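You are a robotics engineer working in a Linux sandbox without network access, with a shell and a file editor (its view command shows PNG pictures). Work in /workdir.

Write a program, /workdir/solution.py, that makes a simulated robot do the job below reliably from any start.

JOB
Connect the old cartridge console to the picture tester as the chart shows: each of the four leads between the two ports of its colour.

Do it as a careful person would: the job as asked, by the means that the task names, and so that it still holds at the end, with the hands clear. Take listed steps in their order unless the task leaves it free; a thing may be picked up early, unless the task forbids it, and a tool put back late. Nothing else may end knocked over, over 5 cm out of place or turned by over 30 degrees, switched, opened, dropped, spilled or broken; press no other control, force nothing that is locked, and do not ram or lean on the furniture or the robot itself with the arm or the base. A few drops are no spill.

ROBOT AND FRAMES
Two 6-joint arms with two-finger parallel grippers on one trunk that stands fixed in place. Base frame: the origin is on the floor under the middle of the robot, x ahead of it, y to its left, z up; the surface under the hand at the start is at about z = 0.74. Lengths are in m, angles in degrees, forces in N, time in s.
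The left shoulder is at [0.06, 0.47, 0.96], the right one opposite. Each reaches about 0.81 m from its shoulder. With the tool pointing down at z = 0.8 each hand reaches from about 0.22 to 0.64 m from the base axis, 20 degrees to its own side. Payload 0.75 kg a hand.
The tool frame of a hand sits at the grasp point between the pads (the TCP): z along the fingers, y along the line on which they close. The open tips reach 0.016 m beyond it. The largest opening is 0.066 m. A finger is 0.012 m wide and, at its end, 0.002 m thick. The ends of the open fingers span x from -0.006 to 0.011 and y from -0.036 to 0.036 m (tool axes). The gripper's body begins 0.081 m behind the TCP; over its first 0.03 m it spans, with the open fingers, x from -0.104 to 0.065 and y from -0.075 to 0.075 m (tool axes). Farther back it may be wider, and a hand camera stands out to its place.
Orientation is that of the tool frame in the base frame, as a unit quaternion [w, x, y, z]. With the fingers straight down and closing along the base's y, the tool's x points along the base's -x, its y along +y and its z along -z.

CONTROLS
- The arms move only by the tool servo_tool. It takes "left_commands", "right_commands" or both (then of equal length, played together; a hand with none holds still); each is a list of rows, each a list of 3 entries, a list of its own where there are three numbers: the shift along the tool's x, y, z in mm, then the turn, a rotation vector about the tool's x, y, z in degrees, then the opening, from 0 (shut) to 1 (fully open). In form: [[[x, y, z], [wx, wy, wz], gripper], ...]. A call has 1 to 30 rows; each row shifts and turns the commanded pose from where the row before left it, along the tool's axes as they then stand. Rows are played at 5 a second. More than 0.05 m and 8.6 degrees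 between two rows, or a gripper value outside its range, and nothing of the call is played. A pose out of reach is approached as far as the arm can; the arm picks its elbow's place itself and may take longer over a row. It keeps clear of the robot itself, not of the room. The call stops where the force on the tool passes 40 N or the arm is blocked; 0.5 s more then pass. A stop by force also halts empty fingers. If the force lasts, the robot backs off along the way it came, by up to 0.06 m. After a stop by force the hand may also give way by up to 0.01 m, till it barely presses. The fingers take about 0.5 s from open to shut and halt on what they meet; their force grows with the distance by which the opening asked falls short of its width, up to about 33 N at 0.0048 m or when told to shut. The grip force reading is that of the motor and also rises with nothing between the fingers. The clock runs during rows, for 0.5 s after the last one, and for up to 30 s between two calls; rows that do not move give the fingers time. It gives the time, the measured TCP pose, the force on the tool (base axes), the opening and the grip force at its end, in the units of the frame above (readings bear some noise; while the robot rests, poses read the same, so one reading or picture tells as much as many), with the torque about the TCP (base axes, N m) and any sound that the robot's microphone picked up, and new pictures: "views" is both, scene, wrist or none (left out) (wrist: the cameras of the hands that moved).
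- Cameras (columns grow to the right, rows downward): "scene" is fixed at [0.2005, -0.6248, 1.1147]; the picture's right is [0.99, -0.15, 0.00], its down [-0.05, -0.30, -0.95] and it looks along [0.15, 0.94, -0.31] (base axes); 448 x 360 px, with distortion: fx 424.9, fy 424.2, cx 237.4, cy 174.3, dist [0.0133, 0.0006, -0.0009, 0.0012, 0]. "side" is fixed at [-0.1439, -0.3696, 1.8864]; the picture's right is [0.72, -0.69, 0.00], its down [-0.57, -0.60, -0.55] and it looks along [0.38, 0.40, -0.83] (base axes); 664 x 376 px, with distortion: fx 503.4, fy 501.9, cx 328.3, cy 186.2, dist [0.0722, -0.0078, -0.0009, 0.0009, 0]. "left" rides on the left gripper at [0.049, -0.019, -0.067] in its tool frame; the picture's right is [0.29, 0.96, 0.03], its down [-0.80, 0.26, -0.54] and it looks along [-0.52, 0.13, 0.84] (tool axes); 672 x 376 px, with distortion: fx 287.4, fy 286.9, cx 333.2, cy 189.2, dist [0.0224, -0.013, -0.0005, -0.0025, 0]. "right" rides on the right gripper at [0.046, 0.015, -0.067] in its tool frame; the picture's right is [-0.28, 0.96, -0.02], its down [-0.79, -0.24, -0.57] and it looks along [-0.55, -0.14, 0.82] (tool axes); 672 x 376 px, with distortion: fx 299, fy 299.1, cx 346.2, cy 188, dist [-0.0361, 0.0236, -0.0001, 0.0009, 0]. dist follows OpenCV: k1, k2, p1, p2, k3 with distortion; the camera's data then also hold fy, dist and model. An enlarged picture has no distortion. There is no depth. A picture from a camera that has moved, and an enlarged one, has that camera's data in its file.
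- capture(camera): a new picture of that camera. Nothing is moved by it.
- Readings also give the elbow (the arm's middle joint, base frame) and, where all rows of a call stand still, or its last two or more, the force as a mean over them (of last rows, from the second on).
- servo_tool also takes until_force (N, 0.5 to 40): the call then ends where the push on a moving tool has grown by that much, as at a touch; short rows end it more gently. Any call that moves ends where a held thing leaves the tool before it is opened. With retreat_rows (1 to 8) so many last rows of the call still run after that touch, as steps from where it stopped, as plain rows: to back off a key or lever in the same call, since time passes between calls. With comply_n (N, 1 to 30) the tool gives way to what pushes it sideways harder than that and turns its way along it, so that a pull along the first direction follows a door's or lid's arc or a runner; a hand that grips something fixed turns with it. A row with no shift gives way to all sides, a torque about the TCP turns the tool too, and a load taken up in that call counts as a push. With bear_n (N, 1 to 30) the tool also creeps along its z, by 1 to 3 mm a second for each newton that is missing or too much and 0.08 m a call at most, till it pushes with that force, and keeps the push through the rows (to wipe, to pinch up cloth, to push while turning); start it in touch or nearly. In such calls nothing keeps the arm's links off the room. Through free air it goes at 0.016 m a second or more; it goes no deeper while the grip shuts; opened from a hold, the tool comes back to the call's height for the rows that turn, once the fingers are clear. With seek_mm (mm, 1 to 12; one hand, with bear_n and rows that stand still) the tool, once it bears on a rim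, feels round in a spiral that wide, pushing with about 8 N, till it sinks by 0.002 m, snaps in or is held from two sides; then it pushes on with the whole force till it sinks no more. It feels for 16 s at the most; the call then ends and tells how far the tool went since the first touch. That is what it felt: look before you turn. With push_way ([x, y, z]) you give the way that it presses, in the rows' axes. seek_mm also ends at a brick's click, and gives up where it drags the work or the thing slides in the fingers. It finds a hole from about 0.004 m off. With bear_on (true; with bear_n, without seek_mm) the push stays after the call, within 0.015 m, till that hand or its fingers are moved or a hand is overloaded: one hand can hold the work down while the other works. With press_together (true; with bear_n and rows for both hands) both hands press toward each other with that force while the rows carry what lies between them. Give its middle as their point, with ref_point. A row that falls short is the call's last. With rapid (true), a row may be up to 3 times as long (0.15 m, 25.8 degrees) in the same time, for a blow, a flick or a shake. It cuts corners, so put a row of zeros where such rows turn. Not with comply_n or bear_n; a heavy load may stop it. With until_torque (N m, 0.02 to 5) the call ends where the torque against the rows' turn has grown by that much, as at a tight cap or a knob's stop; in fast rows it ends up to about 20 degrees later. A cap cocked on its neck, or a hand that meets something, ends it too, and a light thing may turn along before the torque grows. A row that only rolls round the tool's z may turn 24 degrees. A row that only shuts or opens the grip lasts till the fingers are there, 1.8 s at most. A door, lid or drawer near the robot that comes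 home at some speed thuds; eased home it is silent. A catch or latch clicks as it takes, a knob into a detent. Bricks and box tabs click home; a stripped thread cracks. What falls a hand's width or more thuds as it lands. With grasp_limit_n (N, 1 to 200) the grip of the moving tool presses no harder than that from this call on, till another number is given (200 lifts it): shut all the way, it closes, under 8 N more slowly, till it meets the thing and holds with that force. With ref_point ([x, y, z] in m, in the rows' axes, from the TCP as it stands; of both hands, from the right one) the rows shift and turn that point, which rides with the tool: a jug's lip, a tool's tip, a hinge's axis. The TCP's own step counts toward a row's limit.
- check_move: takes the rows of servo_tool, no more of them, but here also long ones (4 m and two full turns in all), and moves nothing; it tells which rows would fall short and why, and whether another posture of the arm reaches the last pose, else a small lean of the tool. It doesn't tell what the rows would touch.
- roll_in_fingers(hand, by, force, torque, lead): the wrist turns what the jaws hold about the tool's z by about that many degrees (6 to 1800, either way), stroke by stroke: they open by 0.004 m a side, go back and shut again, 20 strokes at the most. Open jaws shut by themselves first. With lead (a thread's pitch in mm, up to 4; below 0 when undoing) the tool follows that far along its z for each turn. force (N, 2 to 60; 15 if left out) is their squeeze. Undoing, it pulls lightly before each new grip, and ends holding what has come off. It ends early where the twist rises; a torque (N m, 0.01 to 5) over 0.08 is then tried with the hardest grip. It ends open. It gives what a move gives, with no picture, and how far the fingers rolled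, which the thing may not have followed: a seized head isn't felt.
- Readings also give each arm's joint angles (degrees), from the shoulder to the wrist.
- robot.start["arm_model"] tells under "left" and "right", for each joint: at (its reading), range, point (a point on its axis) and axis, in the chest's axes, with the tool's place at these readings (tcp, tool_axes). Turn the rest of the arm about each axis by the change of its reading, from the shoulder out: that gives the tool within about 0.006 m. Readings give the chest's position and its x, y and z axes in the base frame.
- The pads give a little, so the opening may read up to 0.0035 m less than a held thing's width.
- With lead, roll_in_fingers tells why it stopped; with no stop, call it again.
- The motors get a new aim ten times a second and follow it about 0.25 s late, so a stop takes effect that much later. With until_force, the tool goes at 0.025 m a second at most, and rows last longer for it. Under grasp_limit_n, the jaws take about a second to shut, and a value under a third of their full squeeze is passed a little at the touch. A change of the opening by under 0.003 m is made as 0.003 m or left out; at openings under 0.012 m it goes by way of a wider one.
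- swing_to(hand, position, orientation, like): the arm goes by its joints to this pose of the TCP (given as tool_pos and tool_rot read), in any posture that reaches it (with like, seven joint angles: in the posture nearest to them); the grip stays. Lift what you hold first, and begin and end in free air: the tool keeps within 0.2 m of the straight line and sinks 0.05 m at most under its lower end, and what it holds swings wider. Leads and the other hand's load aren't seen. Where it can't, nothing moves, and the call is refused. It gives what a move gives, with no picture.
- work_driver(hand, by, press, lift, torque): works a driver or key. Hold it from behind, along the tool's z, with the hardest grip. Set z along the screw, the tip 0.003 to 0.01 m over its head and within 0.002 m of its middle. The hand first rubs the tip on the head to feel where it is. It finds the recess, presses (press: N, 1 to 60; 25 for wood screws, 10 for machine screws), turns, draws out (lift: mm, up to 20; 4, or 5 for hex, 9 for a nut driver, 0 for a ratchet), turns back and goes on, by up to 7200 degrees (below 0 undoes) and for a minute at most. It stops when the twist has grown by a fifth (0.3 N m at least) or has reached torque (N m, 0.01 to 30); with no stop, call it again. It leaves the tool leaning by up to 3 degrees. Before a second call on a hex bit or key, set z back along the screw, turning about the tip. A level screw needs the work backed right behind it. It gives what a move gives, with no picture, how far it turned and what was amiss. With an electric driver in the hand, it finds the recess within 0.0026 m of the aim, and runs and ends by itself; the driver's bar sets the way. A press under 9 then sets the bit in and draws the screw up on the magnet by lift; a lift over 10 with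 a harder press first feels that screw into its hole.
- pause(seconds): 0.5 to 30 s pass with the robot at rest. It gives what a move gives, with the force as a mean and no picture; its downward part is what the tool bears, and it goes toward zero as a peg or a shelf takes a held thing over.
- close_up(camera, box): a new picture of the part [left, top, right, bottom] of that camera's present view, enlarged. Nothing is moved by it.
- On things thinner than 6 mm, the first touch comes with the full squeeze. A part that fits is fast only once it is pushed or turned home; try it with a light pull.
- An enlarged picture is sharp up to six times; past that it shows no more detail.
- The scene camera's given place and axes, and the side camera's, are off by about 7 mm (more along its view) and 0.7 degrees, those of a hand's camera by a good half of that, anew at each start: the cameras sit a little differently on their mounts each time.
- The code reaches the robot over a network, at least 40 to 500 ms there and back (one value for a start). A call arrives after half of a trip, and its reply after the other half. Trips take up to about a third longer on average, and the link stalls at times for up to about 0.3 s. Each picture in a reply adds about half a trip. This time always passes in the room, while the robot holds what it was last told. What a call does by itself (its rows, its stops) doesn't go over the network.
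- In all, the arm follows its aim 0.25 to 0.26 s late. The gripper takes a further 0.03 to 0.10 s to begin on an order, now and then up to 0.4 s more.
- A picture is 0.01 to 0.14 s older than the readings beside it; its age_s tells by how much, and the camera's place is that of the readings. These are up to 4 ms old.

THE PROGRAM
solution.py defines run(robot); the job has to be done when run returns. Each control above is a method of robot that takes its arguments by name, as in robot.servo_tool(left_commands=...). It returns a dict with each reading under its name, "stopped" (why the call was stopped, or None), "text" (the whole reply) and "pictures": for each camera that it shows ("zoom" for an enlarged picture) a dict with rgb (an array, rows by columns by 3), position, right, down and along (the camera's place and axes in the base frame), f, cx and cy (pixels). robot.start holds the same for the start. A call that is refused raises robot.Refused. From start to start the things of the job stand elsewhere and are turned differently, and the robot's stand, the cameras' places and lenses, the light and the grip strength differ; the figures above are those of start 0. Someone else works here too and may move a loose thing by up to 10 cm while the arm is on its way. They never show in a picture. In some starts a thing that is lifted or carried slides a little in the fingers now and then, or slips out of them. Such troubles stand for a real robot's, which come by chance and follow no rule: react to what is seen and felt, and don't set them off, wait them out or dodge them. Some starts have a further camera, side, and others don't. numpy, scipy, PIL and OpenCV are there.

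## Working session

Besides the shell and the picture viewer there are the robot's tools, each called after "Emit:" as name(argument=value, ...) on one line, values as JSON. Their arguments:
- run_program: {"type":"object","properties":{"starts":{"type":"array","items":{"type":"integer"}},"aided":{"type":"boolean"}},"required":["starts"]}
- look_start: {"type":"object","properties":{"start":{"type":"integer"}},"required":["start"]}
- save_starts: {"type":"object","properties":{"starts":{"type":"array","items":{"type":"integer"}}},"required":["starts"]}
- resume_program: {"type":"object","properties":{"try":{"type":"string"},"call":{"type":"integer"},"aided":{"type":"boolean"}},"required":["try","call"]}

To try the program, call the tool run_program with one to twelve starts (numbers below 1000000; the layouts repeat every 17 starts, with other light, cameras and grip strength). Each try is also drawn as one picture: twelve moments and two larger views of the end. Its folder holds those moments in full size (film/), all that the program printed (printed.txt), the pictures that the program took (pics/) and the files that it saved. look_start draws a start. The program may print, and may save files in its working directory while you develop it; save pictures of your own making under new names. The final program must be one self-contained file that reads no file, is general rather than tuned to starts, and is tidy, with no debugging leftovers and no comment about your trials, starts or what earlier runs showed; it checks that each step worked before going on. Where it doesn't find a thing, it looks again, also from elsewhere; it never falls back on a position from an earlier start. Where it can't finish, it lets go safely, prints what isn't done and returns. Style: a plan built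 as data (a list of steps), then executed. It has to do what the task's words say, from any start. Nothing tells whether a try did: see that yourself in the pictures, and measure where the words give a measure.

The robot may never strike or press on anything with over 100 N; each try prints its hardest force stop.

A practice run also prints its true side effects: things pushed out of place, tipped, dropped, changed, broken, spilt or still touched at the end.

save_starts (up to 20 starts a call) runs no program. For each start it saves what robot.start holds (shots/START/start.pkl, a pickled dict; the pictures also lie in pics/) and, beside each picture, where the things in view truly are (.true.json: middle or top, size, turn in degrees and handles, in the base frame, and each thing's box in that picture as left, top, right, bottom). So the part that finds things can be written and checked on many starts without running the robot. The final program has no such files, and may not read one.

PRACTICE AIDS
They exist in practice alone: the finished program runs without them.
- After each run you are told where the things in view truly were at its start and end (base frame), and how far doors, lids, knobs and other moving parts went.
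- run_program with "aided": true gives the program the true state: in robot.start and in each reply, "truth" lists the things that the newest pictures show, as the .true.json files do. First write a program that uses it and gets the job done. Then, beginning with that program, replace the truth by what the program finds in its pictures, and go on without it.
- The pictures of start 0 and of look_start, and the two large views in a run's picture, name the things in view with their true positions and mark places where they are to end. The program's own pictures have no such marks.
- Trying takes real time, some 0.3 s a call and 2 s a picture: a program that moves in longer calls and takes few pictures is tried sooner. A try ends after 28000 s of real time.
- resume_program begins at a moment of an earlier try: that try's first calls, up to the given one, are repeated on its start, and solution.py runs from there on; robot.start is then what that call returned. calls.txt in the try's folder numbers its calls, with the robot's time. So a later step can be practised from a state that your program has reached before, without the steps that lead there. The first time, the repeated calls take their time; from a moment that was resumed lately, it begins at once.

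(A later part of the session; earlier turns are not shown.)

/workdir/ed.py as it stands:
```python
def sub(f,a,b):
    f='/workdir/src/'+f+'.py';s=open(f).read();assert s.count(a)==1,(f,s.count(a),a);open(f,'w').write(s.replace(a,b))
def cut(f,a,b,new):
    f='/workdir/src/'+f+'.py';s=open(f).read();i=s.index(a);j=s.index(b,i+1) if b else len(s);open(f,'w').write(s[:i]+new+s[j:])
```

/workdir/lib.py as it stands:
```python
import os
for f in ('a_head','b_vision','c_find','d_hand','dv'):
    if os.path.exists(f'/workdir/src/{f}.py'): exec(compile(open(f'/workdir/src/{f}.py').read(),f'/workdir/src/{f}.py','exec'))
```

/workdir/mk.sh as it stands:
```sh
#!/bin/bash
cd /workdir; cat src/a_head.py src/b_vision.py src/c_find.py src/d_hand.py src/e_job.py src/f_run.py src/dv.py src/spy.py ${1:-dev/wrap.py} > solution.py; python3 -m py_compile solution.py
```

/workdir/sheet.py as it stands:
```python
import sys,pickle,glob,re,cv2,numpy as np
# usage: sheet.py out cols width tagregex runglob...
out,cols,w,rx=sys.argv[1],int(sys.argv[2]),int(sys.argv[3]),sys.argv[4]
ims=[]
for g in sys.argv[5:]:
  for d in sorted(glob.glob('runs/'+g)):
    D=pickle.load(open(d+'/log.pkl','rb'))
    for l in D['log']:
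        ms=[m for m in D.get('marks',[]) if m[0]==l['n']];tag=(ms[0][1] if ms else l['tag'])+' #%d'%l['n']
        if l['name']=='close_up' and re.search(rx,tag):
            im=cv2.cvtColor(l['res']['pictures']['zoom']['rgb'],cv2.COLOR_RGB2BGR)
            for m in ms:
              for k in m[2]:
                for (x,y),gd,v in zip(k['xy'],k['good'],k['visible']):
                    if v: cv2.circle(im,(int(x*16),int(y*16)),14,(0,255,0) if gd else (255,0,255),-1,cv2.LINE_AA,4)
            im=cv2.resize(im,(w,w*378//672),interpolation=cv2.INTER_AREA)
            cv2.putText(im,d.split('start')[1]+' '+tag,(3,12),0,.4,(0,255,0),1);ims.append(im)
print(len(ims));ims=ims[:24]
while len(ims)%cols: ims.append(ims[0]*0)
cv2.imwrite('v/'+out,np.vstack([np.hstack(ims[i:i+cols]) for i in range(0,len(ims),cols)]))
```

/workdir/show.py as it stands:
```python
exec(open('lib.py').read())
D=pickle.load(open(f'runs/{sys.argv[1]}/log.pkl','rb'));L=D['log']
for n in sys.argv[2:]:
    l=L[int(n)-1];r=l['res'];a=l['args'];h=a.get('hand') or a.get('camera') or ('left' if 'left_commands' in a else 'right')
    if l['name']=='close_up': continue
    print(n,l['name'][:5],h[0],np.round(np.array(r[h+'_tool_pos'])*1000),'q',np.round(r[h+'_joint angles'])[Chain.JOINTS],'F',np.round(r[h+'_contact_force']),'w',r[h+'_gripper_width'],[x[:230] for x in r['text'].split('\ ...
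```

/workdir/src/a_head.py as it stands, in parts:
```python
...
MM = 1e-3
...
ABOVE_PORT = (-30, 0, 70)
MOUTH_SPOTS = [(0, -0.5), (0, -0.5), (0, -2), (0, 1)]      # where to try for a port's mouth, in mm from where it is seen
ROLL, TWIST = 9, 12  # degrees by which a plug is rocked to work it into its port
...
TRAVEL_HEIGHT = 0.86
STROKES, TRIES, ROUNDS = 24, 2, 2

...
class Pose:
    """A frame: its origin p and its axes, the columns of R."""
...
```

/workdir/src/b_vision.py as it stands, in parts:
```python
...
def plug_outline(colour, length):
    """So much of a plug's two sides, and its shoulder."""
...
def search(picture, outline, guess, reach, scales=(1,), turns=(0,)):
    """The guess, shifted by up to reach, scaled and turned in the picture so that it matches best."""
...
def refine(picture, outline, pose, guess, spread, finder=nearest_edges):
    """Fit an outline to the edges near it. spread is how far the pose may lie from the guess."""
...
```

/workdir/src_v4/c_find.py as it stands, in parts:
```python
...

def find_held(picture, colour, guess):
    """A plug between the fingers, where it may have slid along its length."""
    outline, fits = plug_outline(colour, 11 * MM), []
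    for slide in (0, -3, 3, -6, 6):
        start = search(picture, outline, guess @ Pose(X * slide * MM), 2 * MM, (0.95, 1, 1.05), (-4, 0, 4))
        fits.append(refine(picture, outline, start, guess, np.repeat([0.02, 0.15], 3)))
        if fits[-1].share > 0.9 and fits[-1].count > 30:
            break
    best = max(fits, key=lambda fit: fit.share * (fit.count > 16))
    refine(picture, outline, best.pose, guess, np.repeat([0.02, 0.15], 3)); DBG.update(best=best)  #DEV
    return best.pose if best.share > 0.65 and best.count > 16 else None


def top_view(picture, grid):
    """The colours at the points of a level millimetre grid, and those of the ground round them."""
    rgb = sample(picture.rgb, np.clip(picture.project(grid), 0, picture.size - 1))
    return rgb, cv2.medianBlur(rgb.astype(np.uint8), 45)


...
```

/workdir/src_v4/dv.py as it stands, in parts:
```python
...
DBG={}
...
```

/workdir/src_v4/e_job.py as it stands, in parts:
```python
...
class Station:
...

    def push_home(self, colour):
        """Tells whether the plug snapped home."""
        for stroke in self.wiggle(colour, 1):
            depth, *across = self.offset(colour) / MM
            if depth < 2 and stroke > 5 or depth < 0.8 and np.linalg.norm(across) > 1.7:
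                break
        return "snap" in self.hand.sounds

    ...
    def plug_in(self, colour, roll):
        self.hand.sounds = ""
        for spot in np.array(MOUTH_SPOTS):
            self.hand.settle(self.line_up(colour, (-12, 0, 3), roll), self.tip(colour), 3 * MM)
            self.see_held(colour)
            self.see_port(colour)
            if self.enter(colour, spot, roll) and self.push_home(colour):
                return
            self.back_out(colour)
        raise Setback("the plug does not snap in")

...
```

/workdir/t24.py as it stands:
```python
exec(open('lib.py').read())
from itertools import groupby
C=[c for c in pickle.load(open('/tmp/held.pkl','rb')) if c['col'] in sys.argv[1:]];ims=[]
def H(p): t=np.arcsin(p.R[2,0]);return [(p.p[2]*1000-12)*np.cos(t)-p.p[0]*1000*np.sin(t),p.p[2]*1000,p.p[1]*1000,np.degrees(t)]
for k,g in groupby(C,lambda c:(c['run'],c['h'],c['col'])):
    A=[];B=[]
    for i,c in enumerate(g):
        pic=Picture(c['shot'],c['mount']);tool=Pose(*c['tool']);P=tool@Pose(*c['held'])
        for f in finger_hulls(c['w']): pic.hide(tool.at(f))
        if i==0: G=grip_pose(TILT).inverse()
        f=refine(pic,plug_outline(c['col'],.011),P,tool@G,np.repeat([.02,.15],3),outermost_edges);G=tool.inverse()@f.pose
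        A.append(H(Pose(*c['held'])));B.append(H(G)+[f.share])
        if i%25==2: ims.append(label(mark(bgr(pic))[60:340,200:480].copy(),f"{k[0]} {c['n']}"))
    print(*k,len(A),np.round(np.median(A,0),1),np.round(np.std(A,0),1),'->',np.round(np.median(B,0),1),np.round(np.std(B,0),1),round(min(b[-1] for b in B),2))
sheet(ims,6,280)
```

```bash
cd /workdir && python3 t24.py red yellow black | tail -26 | cut -c1-150
```

```text
030_start4 left black 1 [ 6.2 28.5  0.  36.4] [0. 0. 0. 0.] -> [ 6.3 28.5 -0.  36.2  1. ] [0. 0. 0. 0. 0.] 1.0
030_start4 left red 2 [ 2.  26.1 -0.2 43.5] [0.5 1.  0.4 3.1] -> [ 2.8 26.5 -0.1 42.1  1. ] [0.8 1.1 0.4 2.2 0. ] 1.0
030_start4 right black 1 [17.9 38.4  1.6 21.8] [0. 0. 0. 0.] -> [17.7 38.5  1.5 22.6  1. ] [0. 0. 0. 0. 0.] 1.0
030_start4 right yellow 2 [ 0.5 21.6  0.6 35.6] [0.4 0.4 0.  0. ] -> [ 0.2 21.3  0.6 35.7  1. ] [0.2 0.2 0.  0.  0. ] 1.0
030_start4 left yellow 1 [ 4.7 27.3 -0.9 33.3] [0. 0. 0. 0.] -> [ 4.7 27.  -1.  32.4  1. ] [0. 0. 0. 0. 0.] 1.0
034_start0 left yellow 3 [ 4.6 24.6  0.3 33.6] [0.5 0.7 0.2 3.4] -> [ 5.1 25.   0.3 33.9  1. ] [0.5 0.7 0.1 2.9 0. ] 0.96
039_start0 left yellow 2 [ 5.  24.6  0.8 33.8] [0.4 0.3 0.2 0.1] -> [ 4.4 24.1  0.7 34.   1. ] [0.5 0.3 0.1 0.4 0. ] 1.0
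039_start4 left yellow 6 [ 2.3 23.8 -0.2 36.3] [0.1 0.4 0.2 2.4] -> [ 1.9 23.5 -0.4 35.8  1. ] [1.  1.3 0.2 3.6 0.1] 0.75
040_start0 left yellow 5 [ 4.1 23.5  0.5 33.7] [0.1 0.5 0.2 1.8] -> [ 3.6 22.8  0.3 33.4  1. ] [0.2 0.4 0.1 1.7 0. ] 1.0
040_start3 left yellow 2 [ 7.2 26.   0.9 34.2] [0.3 0.3 0.1 0.1] -> [ 7.5 26.2  1.  34.3  1. ] [0.4 0.3 0.1 0.3 0. ] 1.0
040_start3 left red 2 [ 6.2 25.5  0.8 35.9] [0.1 0.3 0.2 1.3] -> [ 6.3 25.5  0.8 35.6  1. ] [0.  0.3 0.1 1.3 0. ] 1.0
040_start4 left yellow 2 [ 2.4 23.  -0.2 37. ] [0.5 0.6 0.2 0.2] -> [ 2.1 22.8 -0.2 37.1  1. ] [0.7 0.7 0.1 0.2 0. ] 1.0
040_start4 left red 10 [ 1.2 19.8  0.  28.1] [0.3 1.6 0.2 5.4] -> [ 1.1 19.8  0.  28.8  1. ] [0.6 1.7 0.2 4.9 0. ] 1.0
040_start4 right black 6 [ 0.6 24.2 -0.1 44. ] [0.6 1.5 0.3 3.6] -> [-0.3 23.1  0.  44.4  1. ] [0.8 1.1 0.3 4.2 0. ] 0.91
040_start4 right yellow 2 [-0.5 21.8  0.3 41.6] [0.3 0.2 0.2 0.1] -> [-1.6 21.6  0.4 43.8  1. ] [0.2 0.6 0.2 2.9 0. ] 0.96
043_start0 left yellow 2 [ 3.9 24.7  0.  32.9] [0.1 0.1 0.  0. ] -> [ 4.1 25.   0.2 33.5  1. ] [0.1 0.1 0.1 0.1 0. ] 1.0
043_start0 left black 6 [ 3.3 23.6  0.4 32.2] [0.3 0.5 0.3 1.4] -> [ 3.1 23.4  0.3 32.   1. ] [0.3 0.6 0.3 1.9 0. ] 0.92
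043_start10 left yellow 4 [ 4.1 27.4  0.6 42.4] [0.7 1.5 0.1 3.6] -> [ 3.3 26.5  0.5 42.   1. ] [0.9 1.7 0.1 3.3 0. ] 1.0
043_start3 left yellow 1 [ 6.2 26.7  0.2 34.2] [0. 0. 0. 0.] -> [ 6.1 26.6  0.2 34.3  1. ] [0. 0. 0. 0. 0.] 1.0
043_start3 left red 1 [ 6.3 26.6  0.6 34.1] [0. 0. 0. 0.] -> [ 6.7 26.9  0.7 34.   1. ] [0. 0. 0. 0. 0.] 1.0
044_start0 right black 12 [ 3.8 26.1  0.5 35.5] [0.2 0.5 0.2 1.9] -> [ 3.7 26.   0.6 35.3  1. ] [0.3 0.5 0.2 1.9 0. ] 1.0
044_start0 right red 7 [ 3.1 24.5  0.4 33.3] [0.1 0.1 0.1 0.4] -> [ 3.  24.4  0.4 33.2  1. ] [0.1 0.1 0.1 0.4 0. ] 1.0
045_start3 right black 4 [ 5.9 27.6 -0.5 35.3] [0.1 0.5 0.2 1.4] -> [ 5.8 27.5 -0.5 35.   1. ] [0.2 0.5 0.2 1.3 0. ] 1.0
045_start3 right red 2 [ 5.4 27.6 -0.3 37.2] [0.2 0.1 0.4 0.1] -> [ 6.  28.  -0.4 36.9  1. ] [0.1 0.1 0.4 0.2 0. ] 1.0
046_start10 right red 5 [ 6.1 28.4 -0.2 36.4] [0.4 1.3 0.3 2.8] -> [ 6.5 28.6 -0.1 36.5  1. ] [0.4 1.3 0.3 2.3 0. ] 1.0
046_start10 right black 2 [ 2.6 26.4  0.2 36.7] [0.1 0.1 0.  0. ] -> [ 2.7 26.3  0.2 36.4  1. ] [0.3 0.1 0.  0.6 0. ] 1.0
```

```bash
cd /workdir && python3 - <<'E'
from ed import *
cut('c_find',"def find_held","def top_view",'''def find_held(picture, colour, guess):
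    """A plug between the fingers, where it may have slid along its length."""
    outline, spread, fits = plug_outline(colour, 11 * MM), np.repeat([0.02, 0.15], 3), []
    for slide in (0, -3, 3, -6, 6):
        start = search(picture, outline, guess @ Pose(X * slide * MM), 2 * MM, (0.95, 1, 1.05), (-4, 0, 4))
        fits.append(refine(picture, outline, start, guess, spread))
        if fits[-1].share > 0.9 and fits[-1].count > 30:
            break
    best = max(fits, key=lambda fit: fit.share * (fit.count > 16))
    if colour == "white" and best.share > 0.5:
        # Its shaded side may be darker than the ground behind it.
        best = refine(picture, outline, best.pose, guess, spread, outermost_edges)
    refine(picture, outline, best.pose, best.pose, spread * 1e-4); DBG.update(best=best)  #DEV
    return best.pose if best.share > 0.65 and best.count > 16 else None


''')
sub('e_job',"if depth < 2 and stroke > 5 or depth < 0.8 and np.linalg.norm(across) > 1.7:","if depth < 2 and stroke > 5 or np.linalg.norm(across - spot) > max(1.7, 1 + depth):")
sub('e_job',"def push_home(self, colour):","def push_home(self, colour, spot):")
sub('e_job',"self.push_home(colour):","self.push_home(colour, spot):")
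sub('a_head',"[(0, -0.5), (0, -0.5), (0, -2), (0, 1)]","[(0, -0.7), (0, -0.7), (0, -2.2), (0, 1)]")
sub('a_head',"STROKES, TRIES, ROUNDS = 24, 2, 2","STROKES, TRIES, ROUNDS = 24, 3, 2")
E
./mk.sh; for r in 044_start0:black 045_start3:white 045_start3:red; do echo; echo $r; awk "/^== /{f=0} /^== tester ${r#*:}/{f=1} f" runs/${r%:*}/out.txt | grep -E " port|steer|push|seated" | sed -E 's/#[0-9]+ //; s/port d\[[^]]*\] [0-9]+ [0-9.]+ /P/; s/ ang.*F\[(-?[0-9]+).*/\1/; s/push.*/*/; s/steer /s/; s/tip//' | tr -d '\n' | tr -s ' '; done
```

```text
044_start0:black
 P[-9.6 -1.4 0.9]1 P[-2.6 -0.2 -0.5]-1 s[-2.1 0.3 -0.6]-1 s[-0.8 0.6 -0.3]-1 s[0.2 -0.9 -1.3]-1 s[0.7 -0.4 -0.9]-2 s[0.8 -0.2 -0.9]-3 s[1.1 0.8 -0.9]-4 s[1.1 1.1 -1.3]0 s[0.8 -0.8 -1.5]0 P[1.3 -0.6 -1.7]0 * P[0.7 -0.7 -0.3]-2 * P[0.4 -0.4 1.8]-4 P[-13.6 0.7 2.4]-0 P[-2.9 0.8 1.2]-1 s[-1.3 1.1 1.1]-1 s[-0.7 -0.7 -2.1]-1 s[0.0 -0.4 -2.0]-0 s[0.0 -0.4 -2.0]-1 s[0.0 -0.4 -2.0]-1 s[0.2 -0.7 -1.4]-1 s[0.3 -0.6 -1.4]-1 s[0.5 -0.1 -1.4]-2 P[1.2 0.1 -1.4]-2 * P[0.9 1.7 -0.9]-2 * P[0.9 0.9 -0.1]-4 * P[1.1 1.2 -0.7]-4 * P[1.3 0.8 -0.7]-7 * P[1.8 1.1 -1.5]-5 * P[1.8 0.8 -1.3]-8 * P[2.0 0.8 -1.8]-5 * P[4.6 0.5 -1.8]-7 * P[6.0 0.4 -1.8]-7 * P[7.9 0.4 -1.8]-5 * seated [9.8 0.4 -2.1]-7
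045_start3:white
 P[-14.2 2.8 -1.0]1 P[-12.0 2.0 -4.4]1 P[-4.0 0.2 1.0]1 s[-0.8 -2.3 -1.0]-1 s[-0.4 -0.8 -1.2]-1 s[-0.3 0.5 -0.8]-3 s[0.0 1.1 -0.7]-3 s[0.2 1.4 -0.3]-1 s[0.4 1.2 -0.2]-1 s[0.4 1.2 -0.2]-3 s[0.6 1.2 -0.3]-3 P[0.6 0.9 -0.5]-3 * P[-0.1 -2.5 -1.7]-2 P[-13.1 1.4 3.4]-0 P[-3.0 -0.8 -0.4]-2 s[-1.7 -0.4 -1.1]-2 s[-0.3 0.0 -1.2]-3 s[-0.4 0.2 -1.4]-2 s[0.4 1.4 -1.3]-3 s[0.6 1.0 -0.3]2 s[0.7 0.9 -0.2]-2 s[0.7 0.7 0.0]-4 s[0.8 0.4 -0.4]-3 P[0.5 -0.7 -1.0]-3 * P[-0.2 -2.3 -2.1]-2 P[-11.7 0.6 4.0]1 P[-3.1 0.3 -3.0]-2 s[-2.1 1.1 -1.8]-1 s[-1.3 -0.8 -2.3]-1 s[-0.8 -0.4 -2.1]-2 s[-0.2 0.5 -2.3]-5 s[-0.3 0.8 -2.6]-7 s[-0.4 0.6 -2.6]2 s[-0.1 0.3 -2.3]-4 s[0.4 0.0 -1.7]-4 P[0.8 -0.3 -0.7]-4 s[0.8 0.2 -1.8]-4 s[0.8 0.6 -2.4]-8 P[0.7 -0.2 -0.9]-8 s[1.1 0.2 -1.5]-4 s[1.2 0.4 -2.1]-9 P[0.7 -0.2 -0.9]-9 s[0.6 0.1 -1.4]-0 s[1.0 0.2 -1.9]-8 P[0.6 -0.0 -0.9]-8 P[-12.2 -0.1 3.3]-0 P[-2.1 -0.5 1.8]-1 s[-2.5 -1.6 -0.6]-1 s[-1.1 0.2 1.2]-2 s[-0.7 0.8 0.7]-2 s[-0.7 0.3 0.0]-2 s[-0.9 0.3 0.2]-2 s[-0.8 0.3 0.3]-1 s[-0.6 0.2 1.0]-3 s[-0.2 0.5 0.8]-6 P[0.5 -0.2 0.8]-6 P[0.5 -0.2 0.8]-6 * P[2.3 0.1 0.4]-2 P[2.3 0.1 0.5]-2 * P[3.3 -0.0 0.5]-6 P[3.3 -0.0 0.5]-6 * P[3.9 -0.0 -0.2]-2 P[3.9 -0.0 -0.2]-2 * P[4.6 0.2 0.0]-4 P[4.6 0.4 0.4]-4 * P[8.8 -1.3 -10.1]-2 P[6.6 -16.9 -13.2]-2 * seated [10.0 -1.8 -8.9]-6
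045_start3:red
 P[-15.1 2.2 1.3]0 P[-14.3 3.9 -2.1]0 P[-3.7 0.5 -1.0]1 s[-0.4 0.8 0.6]-1 s[-0.4 0.4 -0.3]-1 s[0.5 0.7 -1.0]-3 s[0.2 -0.3 -1.8]1 s[0.6 -2.3 -2.2]-2 s[0.7 -2.0 -2.1]-3 s[0.6 -1.7 -2.1]-2 s[1.2 0.4 -0.7]-0 P[1.0 -0.1 -0.4]-0 * P[0.7 0.8 0.3]-2 * P[0.1 1.7 1.9]-6 P[-13.1 0.2 5.1]-0 P[-3.2 -0.8 -0.8]-2 s[-1.9 1.1 -1.4]-1 s[-1.0 -0.4 -0.5]0 s[-0.5 0.1 -0.3]-2 s[0.2 1.5 -0.4]-4 s[0.4 1.2 -1.3]1 s[0.4 -1.4 -1.7]-2 s[0.8 -1.0 -1.2]-4 s[1.3 -0.1 -0.5]-4 P[1.6 -0.1 -0.2]-4 * P[1.6 0.5 -0.4]-2 * P[1.0 -0.3 0.0]-3 * P[1.4 0.2 -0.1]-3 * P[0.3 -0.4 0.6]-7 * P[0.6 -0.1 -0.0]-5 * P[0.7 -0.4 -0.6]-8 * P[2.6 0.1 -1.3]-7 * P[3.3 0.1 -1.5]-10 * P[6.4 0.2 -2.1]-7 * seated [8.0 -1.8 -2.8]-6
```

Emit:
run_program(starts=[17,6,8,9,11,13])

```text
start 17: the simulator could not run this start; take another

start 6: the simulator could not run this start; take another

start 8: the simulator could not run this start; take another

start 9: the simulator could not run this start; take another

start 11: the simulator could not run this start; take another

start 13: the simulator could not run this start; take another
```

```bash
cd /workdir && python3 rep.py 047; ls -ld --time-style=full-iso runs/047* | awk '{print $7,$9}'
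```

```text
ls: cannot access 'runs/047*': No such file or directory
```

```bash
cd /workdir && df -h . /tmp | cat; du -sh runs; free -g | head -2; ls runs | tail -3; wc solution.py
```

```text
Filesystem      Size  Used Avail Use% Mounted on
/dev/vda        252G  6.7G   75G   9% /
/dev/vda        252G  6.7G   75G   9% /
4.8G	runs
               total        used        free      shared  buff/cache   available
Mem:               3           0           3           0           0           3
044_start0
045_start3
046_start10
 1281  7131 64191 solution.py
```

Emit:
run_program(starts=[34,23,25,26])

```text
start 34: the program ran to its end; ended at 1467 s after 1288 calls; force stops 0; side effects: none; picture: runs/048_start34/film.png
truly, at the start (base frame, m): red lead middle [0.257, 0.157, 0.742]; red plug middle [0.259, 0.441, 0.745], turned 0.0 degrees; red plug middle [0.255, -0.126, 0.745], turned 0.0 degrees; black lead middle [0.322, 0.216, 0.742]; black plug middle [0.345, 0.488, 0.745], turned 18.0 degrees; black plug middle [0.297, -0.063, 0.745], turned -6.0 degrees; yellow lead middle [0.331, 0.152, 0.743]; yellow plug middle [0.328, 0.436, 0.745], turned 0.0 degrees; yellow plug middle [0.334, -0.131, 0.745], turned 1.0 degrees; white lead middle [0.381, 0.189, 0.742]; white plug middle [0.391, 0.472, 0.745], turned -2.0 degrees; white plug middle [0.371, -0.095, 0.745], turned -2.0 degrees; old cartridge console middle [0.465, 0.316, 0.786], turned -82.0 degrees; picture tester middle [0.465, -0.009, 0.782], turned -83.0 degrees; wiring chart middle [0.663, 0.103, 0.881], turned -91.0 degrees
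truly, at the end (base frame, m): red lead middle [0.28, 0.143, 0.751]; red plug middle [0.399, 0.247, 0.775], turned -80.0 degrees; red plug middle [0.399, 0.026, 0.775], turned 98.0 degrees; black lead middle [0.33, 0.157, 0.751]; black plug middle [0.388, 0.382, 0.775], turned -83.0 degrees; black plug middle [0.401, -0.073, 0.775], turned 90.0 degrees; yellow lead middle [0.316, 0.133, 0.754]; yellow plug middle [0.393, 0.324, 0.775], turned -81.0 degrees; yellow plug middle [0.4, -0.018, 0.776], turned 85.0 degrees; white lead middle [0.315, 0.163, 0.757]; white plug middle [0.396, 0.285, 0.775], turned -84.0 degrees; white plug middle [0.4, 0.067, 0.774], turned -88.0 degrees; old cartridge console middle [0.461, 0.319, 0.786], turned -85.0 degrees

start 23: the program ran to its end; ended at 793 s after 744 calls; force stops 0; side effects: none; picture: runs/048_start23/film.png
truly, at the start (base frame, m): red lead middle [0.294, 0.101, 0.749]; red plug middle [0.267, 0.383, 0.752], turned 5.0 degrees; red plug middle [0.32, -0.181, 0.752], turned 5.0 degrees; black lead middle [0.333, 0.031, 0.749]; black plug middle [0.316, 0.315, 0.752], turned 4.0 degrees; black plug middle [0.351, -0.252, 0.752], turned 3.0 degrees; yellow lead middle [0.381, 0.124, 0.749]; yellow plug middle [0.356, 0.406, 0.752], turned 5.0 degrees; yellow plug middle [0.406, -0.158, 0.752], turned 5.0 degrees; white lead middle [0.415, 0.121, 0.749]; white plug middle [0.389, 0.403, 0.752], turned 5.0 degrees; white plug middle [0.44, -0.161, 0.752], turned 5.0 degrees; old cartridge console middle [0.492, 0.295, 0.791], turned -85.0 degrees; picture tester middle [0.536, -0.012, 0.787], turned -84.0 degrees; wiring chart middle [0.72, 0.134, 0.883], turned -86.0 degrees
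truly, at the end (base frame, m): red lead middle [0.308, 0.095, 0.755]; red plug middle [0.318, -0.167, 0.752], turned 5.0 degrees; black lead middle [0.352, 0.117, 0.753]; black plug middle [0.349, -0.166, 0.752], turned 2.0 degrees; yellow lead middle [0.366, 0.131, 0.752]; yellow plug middle [0.422, 0.303, 0.781], turned 92.0 degrees; yellow plug middle [0.404, -0.141, 0.752], turned 5.0 degrees; white lead middle [0.403, 0.196, 0.758]; white plug middle [0.426, 0.266, 0.781], turned -91.0 degrees; white plug middle [0.425, -0.056, 0.752], turned 20.0 degrees; picture tester middle [0.536, -0.012, 0.787], turned -84.0 degrees; old cartridge console middle [0.491, 0.296, 0.791], turned -86.0 degrees; wiring chart middle [0.72, 0.134, 0.883], turned -86.0 degrees; video board leaflet middle [0.611, -0.113, 0.532], turned 5.0 degrees; carton leaflet middle [0.591, 0.116, 0.532], turned 5.0 degrees

start 25: the program ran to its end; ended at 341 s after 248 calls; force stops 0; side effects: none; picture: runs/048_start25/film.png
truly, at the start (base frame, m): red lead middle [0.294, 0.077, 0.737]; red plug middle [0.31, 0.359, 0.74], turned -3.0 degrees; red plug middle [0.277, -0.206, 0.74], turned -3.0 degrees; black lead middle [0.321, 0.141, 0.737]; black plug middle [0.321, 0.425, 0.74], turned 0.0 degrees; black plug middle [0.321, -0.142, 0.74], turned 0.0 degrees; yellow lead middle [0.396, 0.175, 0.737]; yellow plug middle [0.431, 0.456, 0.74], turned -7.0 degrees; yellow plug middle [0.36, -0.105, 0.74], turned -7.0 degrees; white lead middle [0.404, 0.079, 0.738]; white plug middle [0.398, 0.361, 0.74], turned 1.0 degrees; white plug middle [0.408, -0.204, 0.74], turned 1.0 degrees; old cartridge console middle [0.518, 0.225, 0.778], turned -101.0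 degrees; picture tester middle [0.514, -0.037, 0.774], turned -99.0 degrees
truly, at the end (base frame, m): red lead middle [0.304, 0.074, 0.742]; red plug middle [0.436, 0.182, 0.768], turned -97.0 degrees; red plug middle [0.278, -0.188, 0.74], turned -3.0 degrees; black lead middle [0.337, 0.107, 0.742]; black plug middle [0.423, 0.144, 0.74], turned 155.0 degrees; black plug middle [0.322, -0.123, 0.74], turned 0.0 degrees; yellow lead middle [0.381, 0.17, 0.746]; yellow plug middle [0.453, 0.255, 0.767], turned -101.0 degrees; yellow plug middle [0.35, -0.085, 0.74], turned 173.0 degrees; white lead middle [0.391, 0.081, 0.744]; white plug middle [0.445, 0.219, 0.768], turned -89.0 degrees; white plug middle [0.404, -0.187, 0.74], turned -178.0 degrees; old cartridge console middle [0.514, 0.229, 0.778], turned -104.0 degrees; wiring chart middle [0.712, 0.101, 0.866], turned -91.0 degrees

start 26: the program ran to its end; ended at 438 s after 319 calls; force stops 0; side effects: none; picture: runs/048_start26/film.png
truly, at the start (base frame, m): red lead middle [0.222, -0.048, 0.733]; red plug middle [0.254, 0.234, 0.736], turned -6.0 degrees; red plug middle [0.19, -0.33, 0.736], turned -7.0 degrees; black lead middle [0.275, -0.036, 0.733]; black plug middle [0.302, 0.247, 0.736], turned -5.0 degrees; black plug middle [0.248, -0.319, 0.736], turned -6.0 degrees; yellow lead middle [0.307, -0.032, 0.733]; yellow plug middle [0.334, 0.25, 0.736], turned -5.0 degrees; yellow plug middle [0.282, -0.315, 0.736], turned -5.0 degrees; white lead middle [0.368, -0.094, 0.733]; white plug middle [0.386, 0.189, 0.736], turned -4.0 degrees; white plug middle [0.351, -0.377, 0.736], turned -4.0 degrees; old cartridge console middle [0.467, 0.111, 0.777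], turned -95.0 degrees; picture tester middle [0.434, -0.165, 0.773], turned -95.0 degrees; wiring chart middle [0.643, -0.063, 0.867], turned -95.0 degrees
truly, at the end (base frame, m): red lead middle [0.222, -0.048, 0.733]; red plug middle [0.254, 0.234, 0.736], turned -6.0 degrees; red plug middle [0.19, -0.33, 0.736], turned -7.0 degrees; black lead middle [0.282, -0.011, 0.738]; black plug middle [0.407, 0.194, 0.765], turned -88.0 degrees; black plug middle [0.25, -0.29, 0.736], turned -5.0 degrees; yellow lead middle [0.3, -0.016, 0.737]; yellow plug middle [0.401, 0.134, 0.766], turned -99.0 degrees; yellow plug middle [0.284, -0.286, 0.736], turned -5.0 degrees; white lead middle [0.322, -0.079, 0.738]; white plug middle [0.396, 0.096, 0.766], turned -97.0 degrees; white plug middle [0.352, -0.35, 0.736], turned 2.0 degrees; old cartridge console middle [0.467, 0.114, 0.777], turned -98.0 degrees; picture tester middle [0.434, -0.165, 0.773], turned -95.0 degrees
```

```bash
cd /workdir && python3 rep.py 047 048; ls -ld --time-style=full-iso runs/04[78]* | awk '{print $7,$9}'
```

```text
##### 048_start23
 cbla p5 | cwhi aside p2 | cyel aside aside st22 p2 | cred p6 | twhi aside aside aside #520 !! the plug does not stay where it can be gripped | twhi aside aside aside #633 !! the plug does not stay where it can be gripped | twhi aside aside aside #744 !! the plug does not stay where it can be gripped | snaps 4 t=692 END cpu 103 
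##### 048_start25
 cwhi p4 | cred p2 | cyel p4 | cbla #206 !! no black plug is to be seen | cbla #227 !! no black plug is to be seen | cbla #248 !! no black plug is to be seen | snaps 3 t=320 END cpu 77 
##### 048_start26
 cwhi aside st11 p3 | cyel p6 | cbla #252 None stopped in row 13 (left hand): the held thing left the tool; th nopanel #273 !! the port is not where it was p11 | cbla #301 !! no black plug is to be seen | cbla #319 !! the plug is not where it was | snaps 2 t=421 END cpu 91 
##### 048_start34
 cyel st16 p4x2 | cwhi aside p2 | cbla aside p3 | cred p2 | twhi aside #576 !! the plug does not snap in st72 p7x4 | twhi #730 !! the plug does not snap in st32 p9x4 | twhi st32 p18x4 | tbla aside p5 | tyel aside st16 p5x2 | tred st29 p9x3 | tins 4 | cins 4 | snaps 8 t=1454 END cpu 257 
20:45:11.991067447 runs/048_start23
20:33:18.183049396 runs/048_start25
20:34:25.667051103 runs/048_start26
21:07:14.139100880 runs/048_start34
```

```bash
cd /workdir; awk '/^== tester white/{f=1} f' runs/048_start23/out.txt | grep -v sink | cut -c1-110 | head -16; grep -E "panel" runs/048_start23/out.txt | head -2 | cut -c1-60; echo; grep -E "black|==" runs/048_start25/out.txt | cut -c1-100 | head -20; echo; awk '/^== console black/{f=1} f' runs/048_start26/out.txt | grep -vE "sink|steer" | cut -c1-130 | head -64
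```

```text
== tester white t=452
  #408 survey white [421 3 745] -88 [(65, 0.86), (10, 0.52)]
  #411 lying white [423 -6 747] -89 [(59, 0.91), (42, 0.72)]
  #414 lying white [423 -6 750] -89 [(63, 0.94), (42, 0.85)]
  #428 down err[-1.1 -0.6 5.8] F[-3 -3 8] toolz[0 16]  room30
  #429 shut 0.01
  #430 lay [439 -78 750] -60 0.0
  #452 survey white [430 -70 741] -74 [(58, 0.95), (32, 0.79)]
  #456 lying white [435 -72 748] -75 [(63, 0.86), (41, 0.77)]
  #458 lying white [435 -72 750] -75 [(62, 0.92), (42, 0.8)]
  #464 down err[-0.3 -1.4 6.5] F[-4 -4 6] toolz[0 16]  room28
  #465 shut 0.01
  #466 lay [435 -72 750] -60 0.009
  #484 survey white [427 -69 740] -70 [(58, 0.97), (30, 0.82)]
  #488 lying white [432 -71 748] -71 [(62, 0.9), (41, 0.8)]
  #490 lying white [432 -71 750] -71 [(61, 0.95), (44, 0.83)]
  #7 panel [503 -30 768][0.5 0.5 4.1] [(264, 1.0), (264, 1.0
  #10 panel [490 -29 770][0.4 1.1 4.0] [(264, 1.0), (264, 1.

== tester explore t=0
== console explore t=14
== tester count_plugs t=31
  #26 survey black [328 -154 734] -93 [(56, 0.9), (46, 0.74)]
== console count_plugs t=46
  #33 survey black [303 447 739] 90 [(61, 0.93), (32, 0.72)]
== console white t=52
== console red t=124
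== console yellow t=184
== console black t=261
  #196 survey black None [(26, 0.65), (24, 0.65)]
  #198 survey black None [(38, 0.6), (38, 0.59)]
  #200 survey black None [(43, 0.66), (37, 0.72)]
  #202 survey black None [(49, 0.58), (42, 0.56)]
  #204 survey black None [(38, 0.59), (35, 0.6)]
  #206 survey black None [(35, 0.61), (31, 0.59)]
  #206 SETBACK no black plug is to be seen
== console black t=288
  #217 survey black None [(30, 0.7), (26, 0.64)]
  #219 survey black None [(38, 0.61), (38, 0.57)]

== console black t=244
  #197 survey black [299 258 736] 81 [(56, 0.85), (43, 0.6)]
  #200 lying black [303 262 734] 81 [(58, 0.82), (30, 0.6)]
  #203 lying black [304 262 735] 81 [(61, 0.75), (30, 0.56)]
  #212 down err[-0.3 -0.5 -0.5] F[-2 1 6] toolz[35 -0]  room26
  #213 shut 0.0097
  #219 panel [408 123 760][2.3 1.0 -9.5] [(203, 0.83), (211, 0.86), (214, 0.87), (145, 0.62), (213, 0.87)]
  #220 held [16.4 -0.3 25.9] tilt 34.5 yaw -0.0 65 1.0 tip[-17.4 -13.7 69.8] ang[0.3 1.5] F[-1 -0 1] f1127
  #220 roll 15
  #225 held [16.4 -0.3 25.7] tilt 34.5 yaw 0.1 65 1.0 tip[-12.4 -0.4 3.9] ang[0.1 -1.2] F[3 -3 -3] f1126
  #226 port d[0.1 -2.1 1.0] 73 1.0 tip[-12.3 1.7 2.8] ang[-0.0 -1.1] F[3 -3 -3]
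  #229 port d[-0.1 0.7 0.4] 73 1.0 tip[-3.2 -0.9 -1.2] ang[0.1 -0.2] F[1 -1 2]
  #238 held [16.6 -0.3 25.8] tilt 34.4 yaw 0.1 65 1.0 tip[2.5 -0.2 -1.5] ang[-0.2 -0.1] F[-4 0 -7] f1126
  #239 port d[0.3 -0.1 0.0] 63 1.0 tip[2.3 -0.1 -1.6] ang[-0.2 -0.1] F[-4 0 -7]
  #240 push 0 tip[6.7 -0.6 3.4] ang[0.5 0.6] F[-4 -0 -1] []
  #241 held [13.0 -0.3 28.3] tilt 42.9 yaw 0.5 63 0.97 tip[5.1 0.7 -2.0] ang[2.2 -7.7] F[-4 -0 -1] f1116
  #242 port d[-0.5 0.5 0.2] 54 1.0 tip[5.8 0.2 -2.2] ang[2.1 -7.6] F[-4 -0 -1]
  #243 push 1 tip[9.1 2.3 -1.9] ang[1.9 -7.5] F[-3 -1 1] []
  #244 held [12.3 -0.4 28.7] tilt 39.3 yaw -0.3 63 0.98 tip[8.9 2.5 -1.9] ang[1.7 -3.8] F[-3 -1 1] f1215
  #245 port d[1.6 2.4 -0.4] 54 1.0 tip[5.9 0.3 -1.9] ang[2.8 -3.9] F[-3 -1 1]
  #246 push 2 tip[6.1 0.7 0.4] ang[0.9 -4.0] F[-2 1 -5] []
  #247 held [11.0 0.2 30.3] tilt 40.2 yaw 1.1 62 0.98 tip[5.9 0.5 -1.9] ang[-0.2 -5.2] F[-2 1 -5] f1216
  #248 port d[-0.3 0.3 0.3] 53 0.98 tip[6.2 0.2 -2.2] ang[-0.2 -5.1] F[-2 1 -5]
  #249 push 3 tip[7.7 0.2 -5.4] ang[1.5 -5.1] F[-1 -2 -0] []
  #250 held [12.2 -0.3 28.2] tilt 32.9 yaw -0.1 63 1.0 tip[7.5 -0.1 -1.8] ang[0.7 2.3] F[-1 -2 -0] f1216
  #251 port d[0.2 -0.2 0.0] 52 0.98 tip[7.3 0.2 -1.8] ang[0.8 2.3] F[-1 -2 -0]
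   #252 EVENT servo_tool None stopped in row 13 (left hand): the held thing left the tool; the commanded pose is now the measured 
  #252 push 4 tip[11.7 -0.7 3.4] ang[-0.2 2.8] F[1 -3 1] []
  #253 held [5.7 -0.4 30.7] tilt 31.3 yaw 1.2 52 0.98 tip[7.8 1.1 -1.8] ang[-2.0 3.8] F[1 -3 1] f1180
  #254 port d[0.2 0.9 -0.5] 51 1.0 tip[7.7 0.2 -1.4] ang[-2.0 4.0] F[1 -3 1]
  #255 push 5 tip[7.6 -2.2 -3.1] ang[-2.5 3.8] F[2 -3 -2] []
  #256 held [6.2 -3.3 30.0] tilt 31.0 yaw 0.1 52 1.0 tip[7.6 0.4 -1.0] ang[-1.6 4.5] F[2 -3 -2] f1230
  #257 port d[0.4 -0.1 0.3] 52 1.0 tip[7.2 0.5 -1.4] ang[-1.6 4.6] F[2 -3 -2]
  #258 push 6 tip[9.7 4.9 4.1] ang[-1.3 4.8] F[-2 3 1] []
  #259 held [1.9 0.3 39.5] tilt 31.9 yaw -4.9 23 0.4 tip[11.8 6.1 -6.7] ang[3.8 5.6] F[-2 3 1] f1230
  #260 port d[-0.5 0.5 -0.1] 46 0.98 tip[10.1 4.5 4.2] ang[-1.3 4.9] F[-2 3 1]
  #261 push 7 tip[10.6 2.0 0.5] ang[-1.5 4.6] F[1 -3 -1] []
  #262 held [2.7 -0.9 28.8] tilt 31.4 yaw 0.3 37 0.97 tip[7.1 0.2 -1.5] ang[-1.5 4.2] F[1 -3 -1] f1230
  #263 port d[0.3 -0.3 0.3] 53 1.0 tip[6.8 0.5 -1.8] ang[-1.5 4.2] F[1 -3 -1]
  #264 push 8 tip[9.2 3.8 7.3] ang[-1.5 4.6] F[-3 2 1] []
  #265 held [-2.3 2.1 37.5] tilt 33.4 yaw -4.5 21 0.64 tip[10.3 5.4 -3.1] ang[3.7 4.3] F[-3 2 1] f1269
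  #266 port d[-0.8 0.6 -0.3] 44 0.96 tip[10.0 3.2 7.5] ang[-1.5 4.6] F[-3 2 1]
  #267 push 9 tip[11.3 2.2 0.4] ang[-1.4 3.8] F[3 -3 -2] []
  #268 held [-1.0 -0.4 35.7] tilt 32.0 yaw -3.9 18 0.5 tip[12.3 5.4 -6.8] ang[2.7 4.7] F[3 -3 -2] f1269
  #269 port d[0.4 -0.3 0.3] 41 0.98 tip[10.9 2.6 0.0] ang[-1.4 3.8] F[3 -3 -2]
  #270 push 10 tip[13.5 5.2 9.5] ang[-1.8 4.4] F[-2 2 1] []
  #271 held [3.2 -1.1 25.4] tilt 28.4 yaw -2.7 17 0.52 tip[11.8 4.6 13.1] ang[-0.0 8.2] F[-2 2 1] f1269
  #272 port d[1.3 5.2 5.5] 24 0.52 tip[11.5 0.1 3.9] ang[-1.2 4.3] F[-2 2 1]
  #272 port d[1.3 -2.7 5.1] 25 0.49 tip[11.7 8.0 4.3] ang[-1.5 4.4] F[-2 2 1]
  #273 panel None [(53, 0.2), (44, 0.42), (58, 0.23), (52, 0.21), (82, 0.43)]
  #273 SETBACK the port is not where it was
  #284 panel [413 130 759][3.5 -0.7 -10.2] [(234, 0.88), (234, 0.88), (234, 0.88), (234, 0.88), (173, 0.65)]
  #286 panel [412 128 760][3.0 -0.8 -10.6] [(226, 0.88), (226, 0.88), (226, 0.88), (226, 0.88), (225, 0.88)]
== console black t=385
  #289 survey black None [(38, 0.58), (36, 0.6)]
  #291 survey black None [(35, 0.6), (36, 0.59)]
  #293 survey black None [(29, 0.85), (29, 0.66)]
  #296 survey black None [(24, 0.51), (23, 0.51)]
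  #299 survey black None [(37, 0.68), (28, 0.61)]
  #301 survey black None [(33, 0.62), (29, 0.64)]
  #301 SETBACK no black plug is to be seen
  #307 panel [413 130 758][3.5 -0.7 -10.3] [(235, 0.88), (236, 0.89), (234, 0.88), (234, 0.88), (175, 0.66)]
  #309 panel [412 128 760][3.1 -0.9 -10.5] [(228, 0.88), (228, 0.88), (228, 0.88), (215, 0.83), (227, 0.88)]
== console black t=421
```

View /workdir/runs/048_start25/film.png

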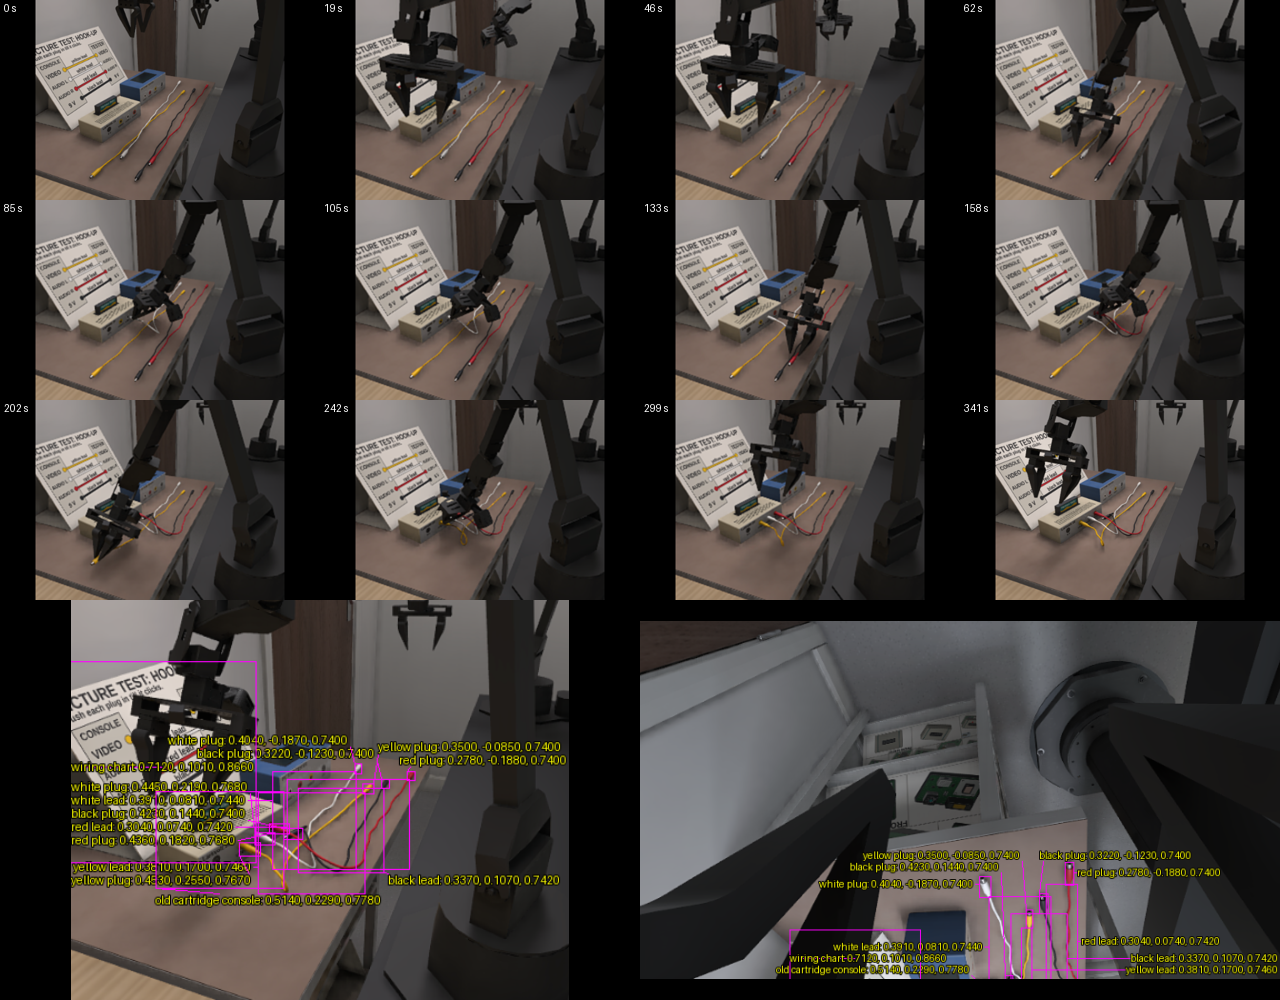

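```bash
cd /workdir && python3 sheet.py a.png 4 450 'console red (survey|lying|panel|held)|black survey #(196|198|202)' '048_start25'; awk '/^== /{f=0} /^== console red/{f=1} f' runs/048_start25/out.txt | grep -E "sink|down|shut" | cut -c1-100; python3 show.py 048_start26 237 240 243 246 249 252 255 258 | cut -c1-100; awk "/^== /{f=0} /^== tester white/{f=1} f" runs/048_start34/out.txt | grep -E " port|push|seated|roll" | sed -E 's/#([0-9]+) port d\[[^]]*\] [0-9]+ [0-9.]+ /\1/; s/ ang.*F\[(-?[0-9]+).*/\1/; s/#.*push.*/*/; s/tip//' | uniq | tr -d '\n' | tr -s ' '
```

```text
11
     sink [0.4 0.2 10.4] [0 -0 2]
     sink [0.0 0.6 7.8] [-1 2 1]
     sink [0.3 0.6 7.5] [-4 3 16]
  #101 down err[0.6 -0.4 7.5] F[-3 -0 11] toolz[35 -0]  room67
  #102 shut 0.0096
237 servo l [384. 192. 775.] q [ 56.  31. 115. -64.  39. -85.] F [-4.  1. -6.] w 0.0097 ["left joint
240 servo l [388. 191. 779.] q [ 56.  31. 115. -64.  39. -85.] F [-4.  1. -1.] w 0.0097 ["left joint
243 servo l [391. 192. 779.] q [ 55.  31. 114. -64.  40. -86.] F [-4. -0.  1.] w 0.0097 ["left joint
246 servo l [392. 194. 782.] q [ 54.  30. 116. -66.  37. -86.] F [-2.  2. -5.] w 0.0097 ["left joint
249 servo l [393. 193. 778.] q [ 55.  31. 114. -65.  39. -86.] F [-2. -1. -0.] w 0.0097 ["left joint
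252 servo l [397. 190. 782.] q [ 57.  34. 111. -63.  46. -91.] F [ 0. -3.  1.] w 0.0 ["left joints a
255 servo l [396. 187. 781.] q [ 57.  34. 110. -63.  46. -91.] F [ 1. -4. -2.] w 0.0 ["left joints a
258 servo l [400. 191. 786.] q [ 56.  33. 111. -63.  45. -91.] F [-1.  4.  1.] w 0.0 ["left joints a
 #423 roll 15 427[-11.8 -1.7 0.2]-2 430[-3.4 -0.1 -1.6]-2 440[1.3 0.9 -3.2]-4 * 443[2.3 1.7 -2.5]-2 * 446[1.2 0.3 0.6]-2 * 449[2.0 1.1 -2.9]-2 * 452[-0.1 -1.3 1.9]-7 459[-12.2 -0.5 2.8]-2 465[-4.4 1.1 -0.8]-1 475[-0.2 -0.9 -1.8]-3 485[1.4 1.7 -3.9]-6 * 488[-0.1 0.6 2.2]-2 493[-11.7 0.9 4.0]-3 499[-3.2 -0.4 -1.6]0 509[-0.3 -0.6 -2.9]0 519[1.3 1.5 -3.1]-4 * 522[-0.4 -1.8 -2.9]-2 530[-11.1 0.9 1.4]-2 532[-3.5 -1.3 0.9]-2 542[0.2 -0.0 -0.1]-1 552[0.2 -0.3 -0.0]-4 562[-0.2 -1.1 3.4]-1 572[1.3 0.6 -1.9]-4 * 575[1.8 1.0 -2.9]-4 #628 roll 15 632[-12.9 0.3 1.7]-1 634[-2.6 -0.2 -0.2]-2 644[1.4 2.4 -3.8]0 * 647[0.7 -0.4 -4.8]-2 652[-13.0 -0.8 6.2]0 658[-3.1 -0.6 -0.8]0 668[0.1 0.2 -1.2]-0 * 671[2.3 0.9 -2.3]-2 * 674[0.0 -0.6 1.6]-4 679[-12.4 1.4 1.7]-0 682[-3.3 -0.3 -1.9]-3 692[1.6 0.8 -1.2]-3 * 695[2.1 1.8 -2.5]-1 * 698[-0.2 1.2 2.6]-2 703[-13.0 1.2 1.7]-1 707[-5.4 -0.3 1.0]0 717[0.8 0.6 0.6]-0 * 720[0.4 -1.1 0.4]0 * 723[0.4 0.1 1.1]-1 * 726[0.5 -0.0 -0.6]-1 * 729[-0.7 -1.0 3.6]-4 #785 roll 25 789[-11.0 0.8 3.9]-1 791[-4.5 0.1 -0.7]-1 801[0.3 -0.7 -1.4]-0 * 804[1.5 -0.3 0.1]0 * 807[0.8 -0.2 0.6]-3 * 810[1.1 -0.7 0.3]-2 * 813[0.2 -0.8 0.7]-1 * 816[-0.1 -2.5 -0.0]-3 821[-11.5 -0.3 3.2]-2 825[-2.4 0.3 -0.6]-1 835[0.4 0.2 -1.4]-2 * 838[1.4 -0.3 0.1]0 * 841[0.1 -1.0 1.5]-3 846[-13.1 0.2 3.0]-2 852[-3.2 -0.3 -4.2]2 862[0.3 0.8 -1.6]-3 * 865[-0.3 0.4 -3.5]-2 * 868[-0.3 0.4 -3.7]-3 * 871[-0.5 0.2 -4.1]-3 878[-11.9 0.8 4.8]0 884[-2.4 -0.1 1.2]2 894[-0.3 0.9 1.2]-3 * 897[1.4 0.6 -0.6]-2 * 900[1.7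 0.2 -0.1]-3 * 903[1.4 0.5 -0.4]-2 * 906[1.4 -0.2 0.4]-3 * 909[2.0 0.1 -0.1]-3 * 912[2.9 0.3 -0.1]-7 * 915[4.4 0.2 0.0]-2 * #916 seated [6.3 -1.2 0.2]-3
```

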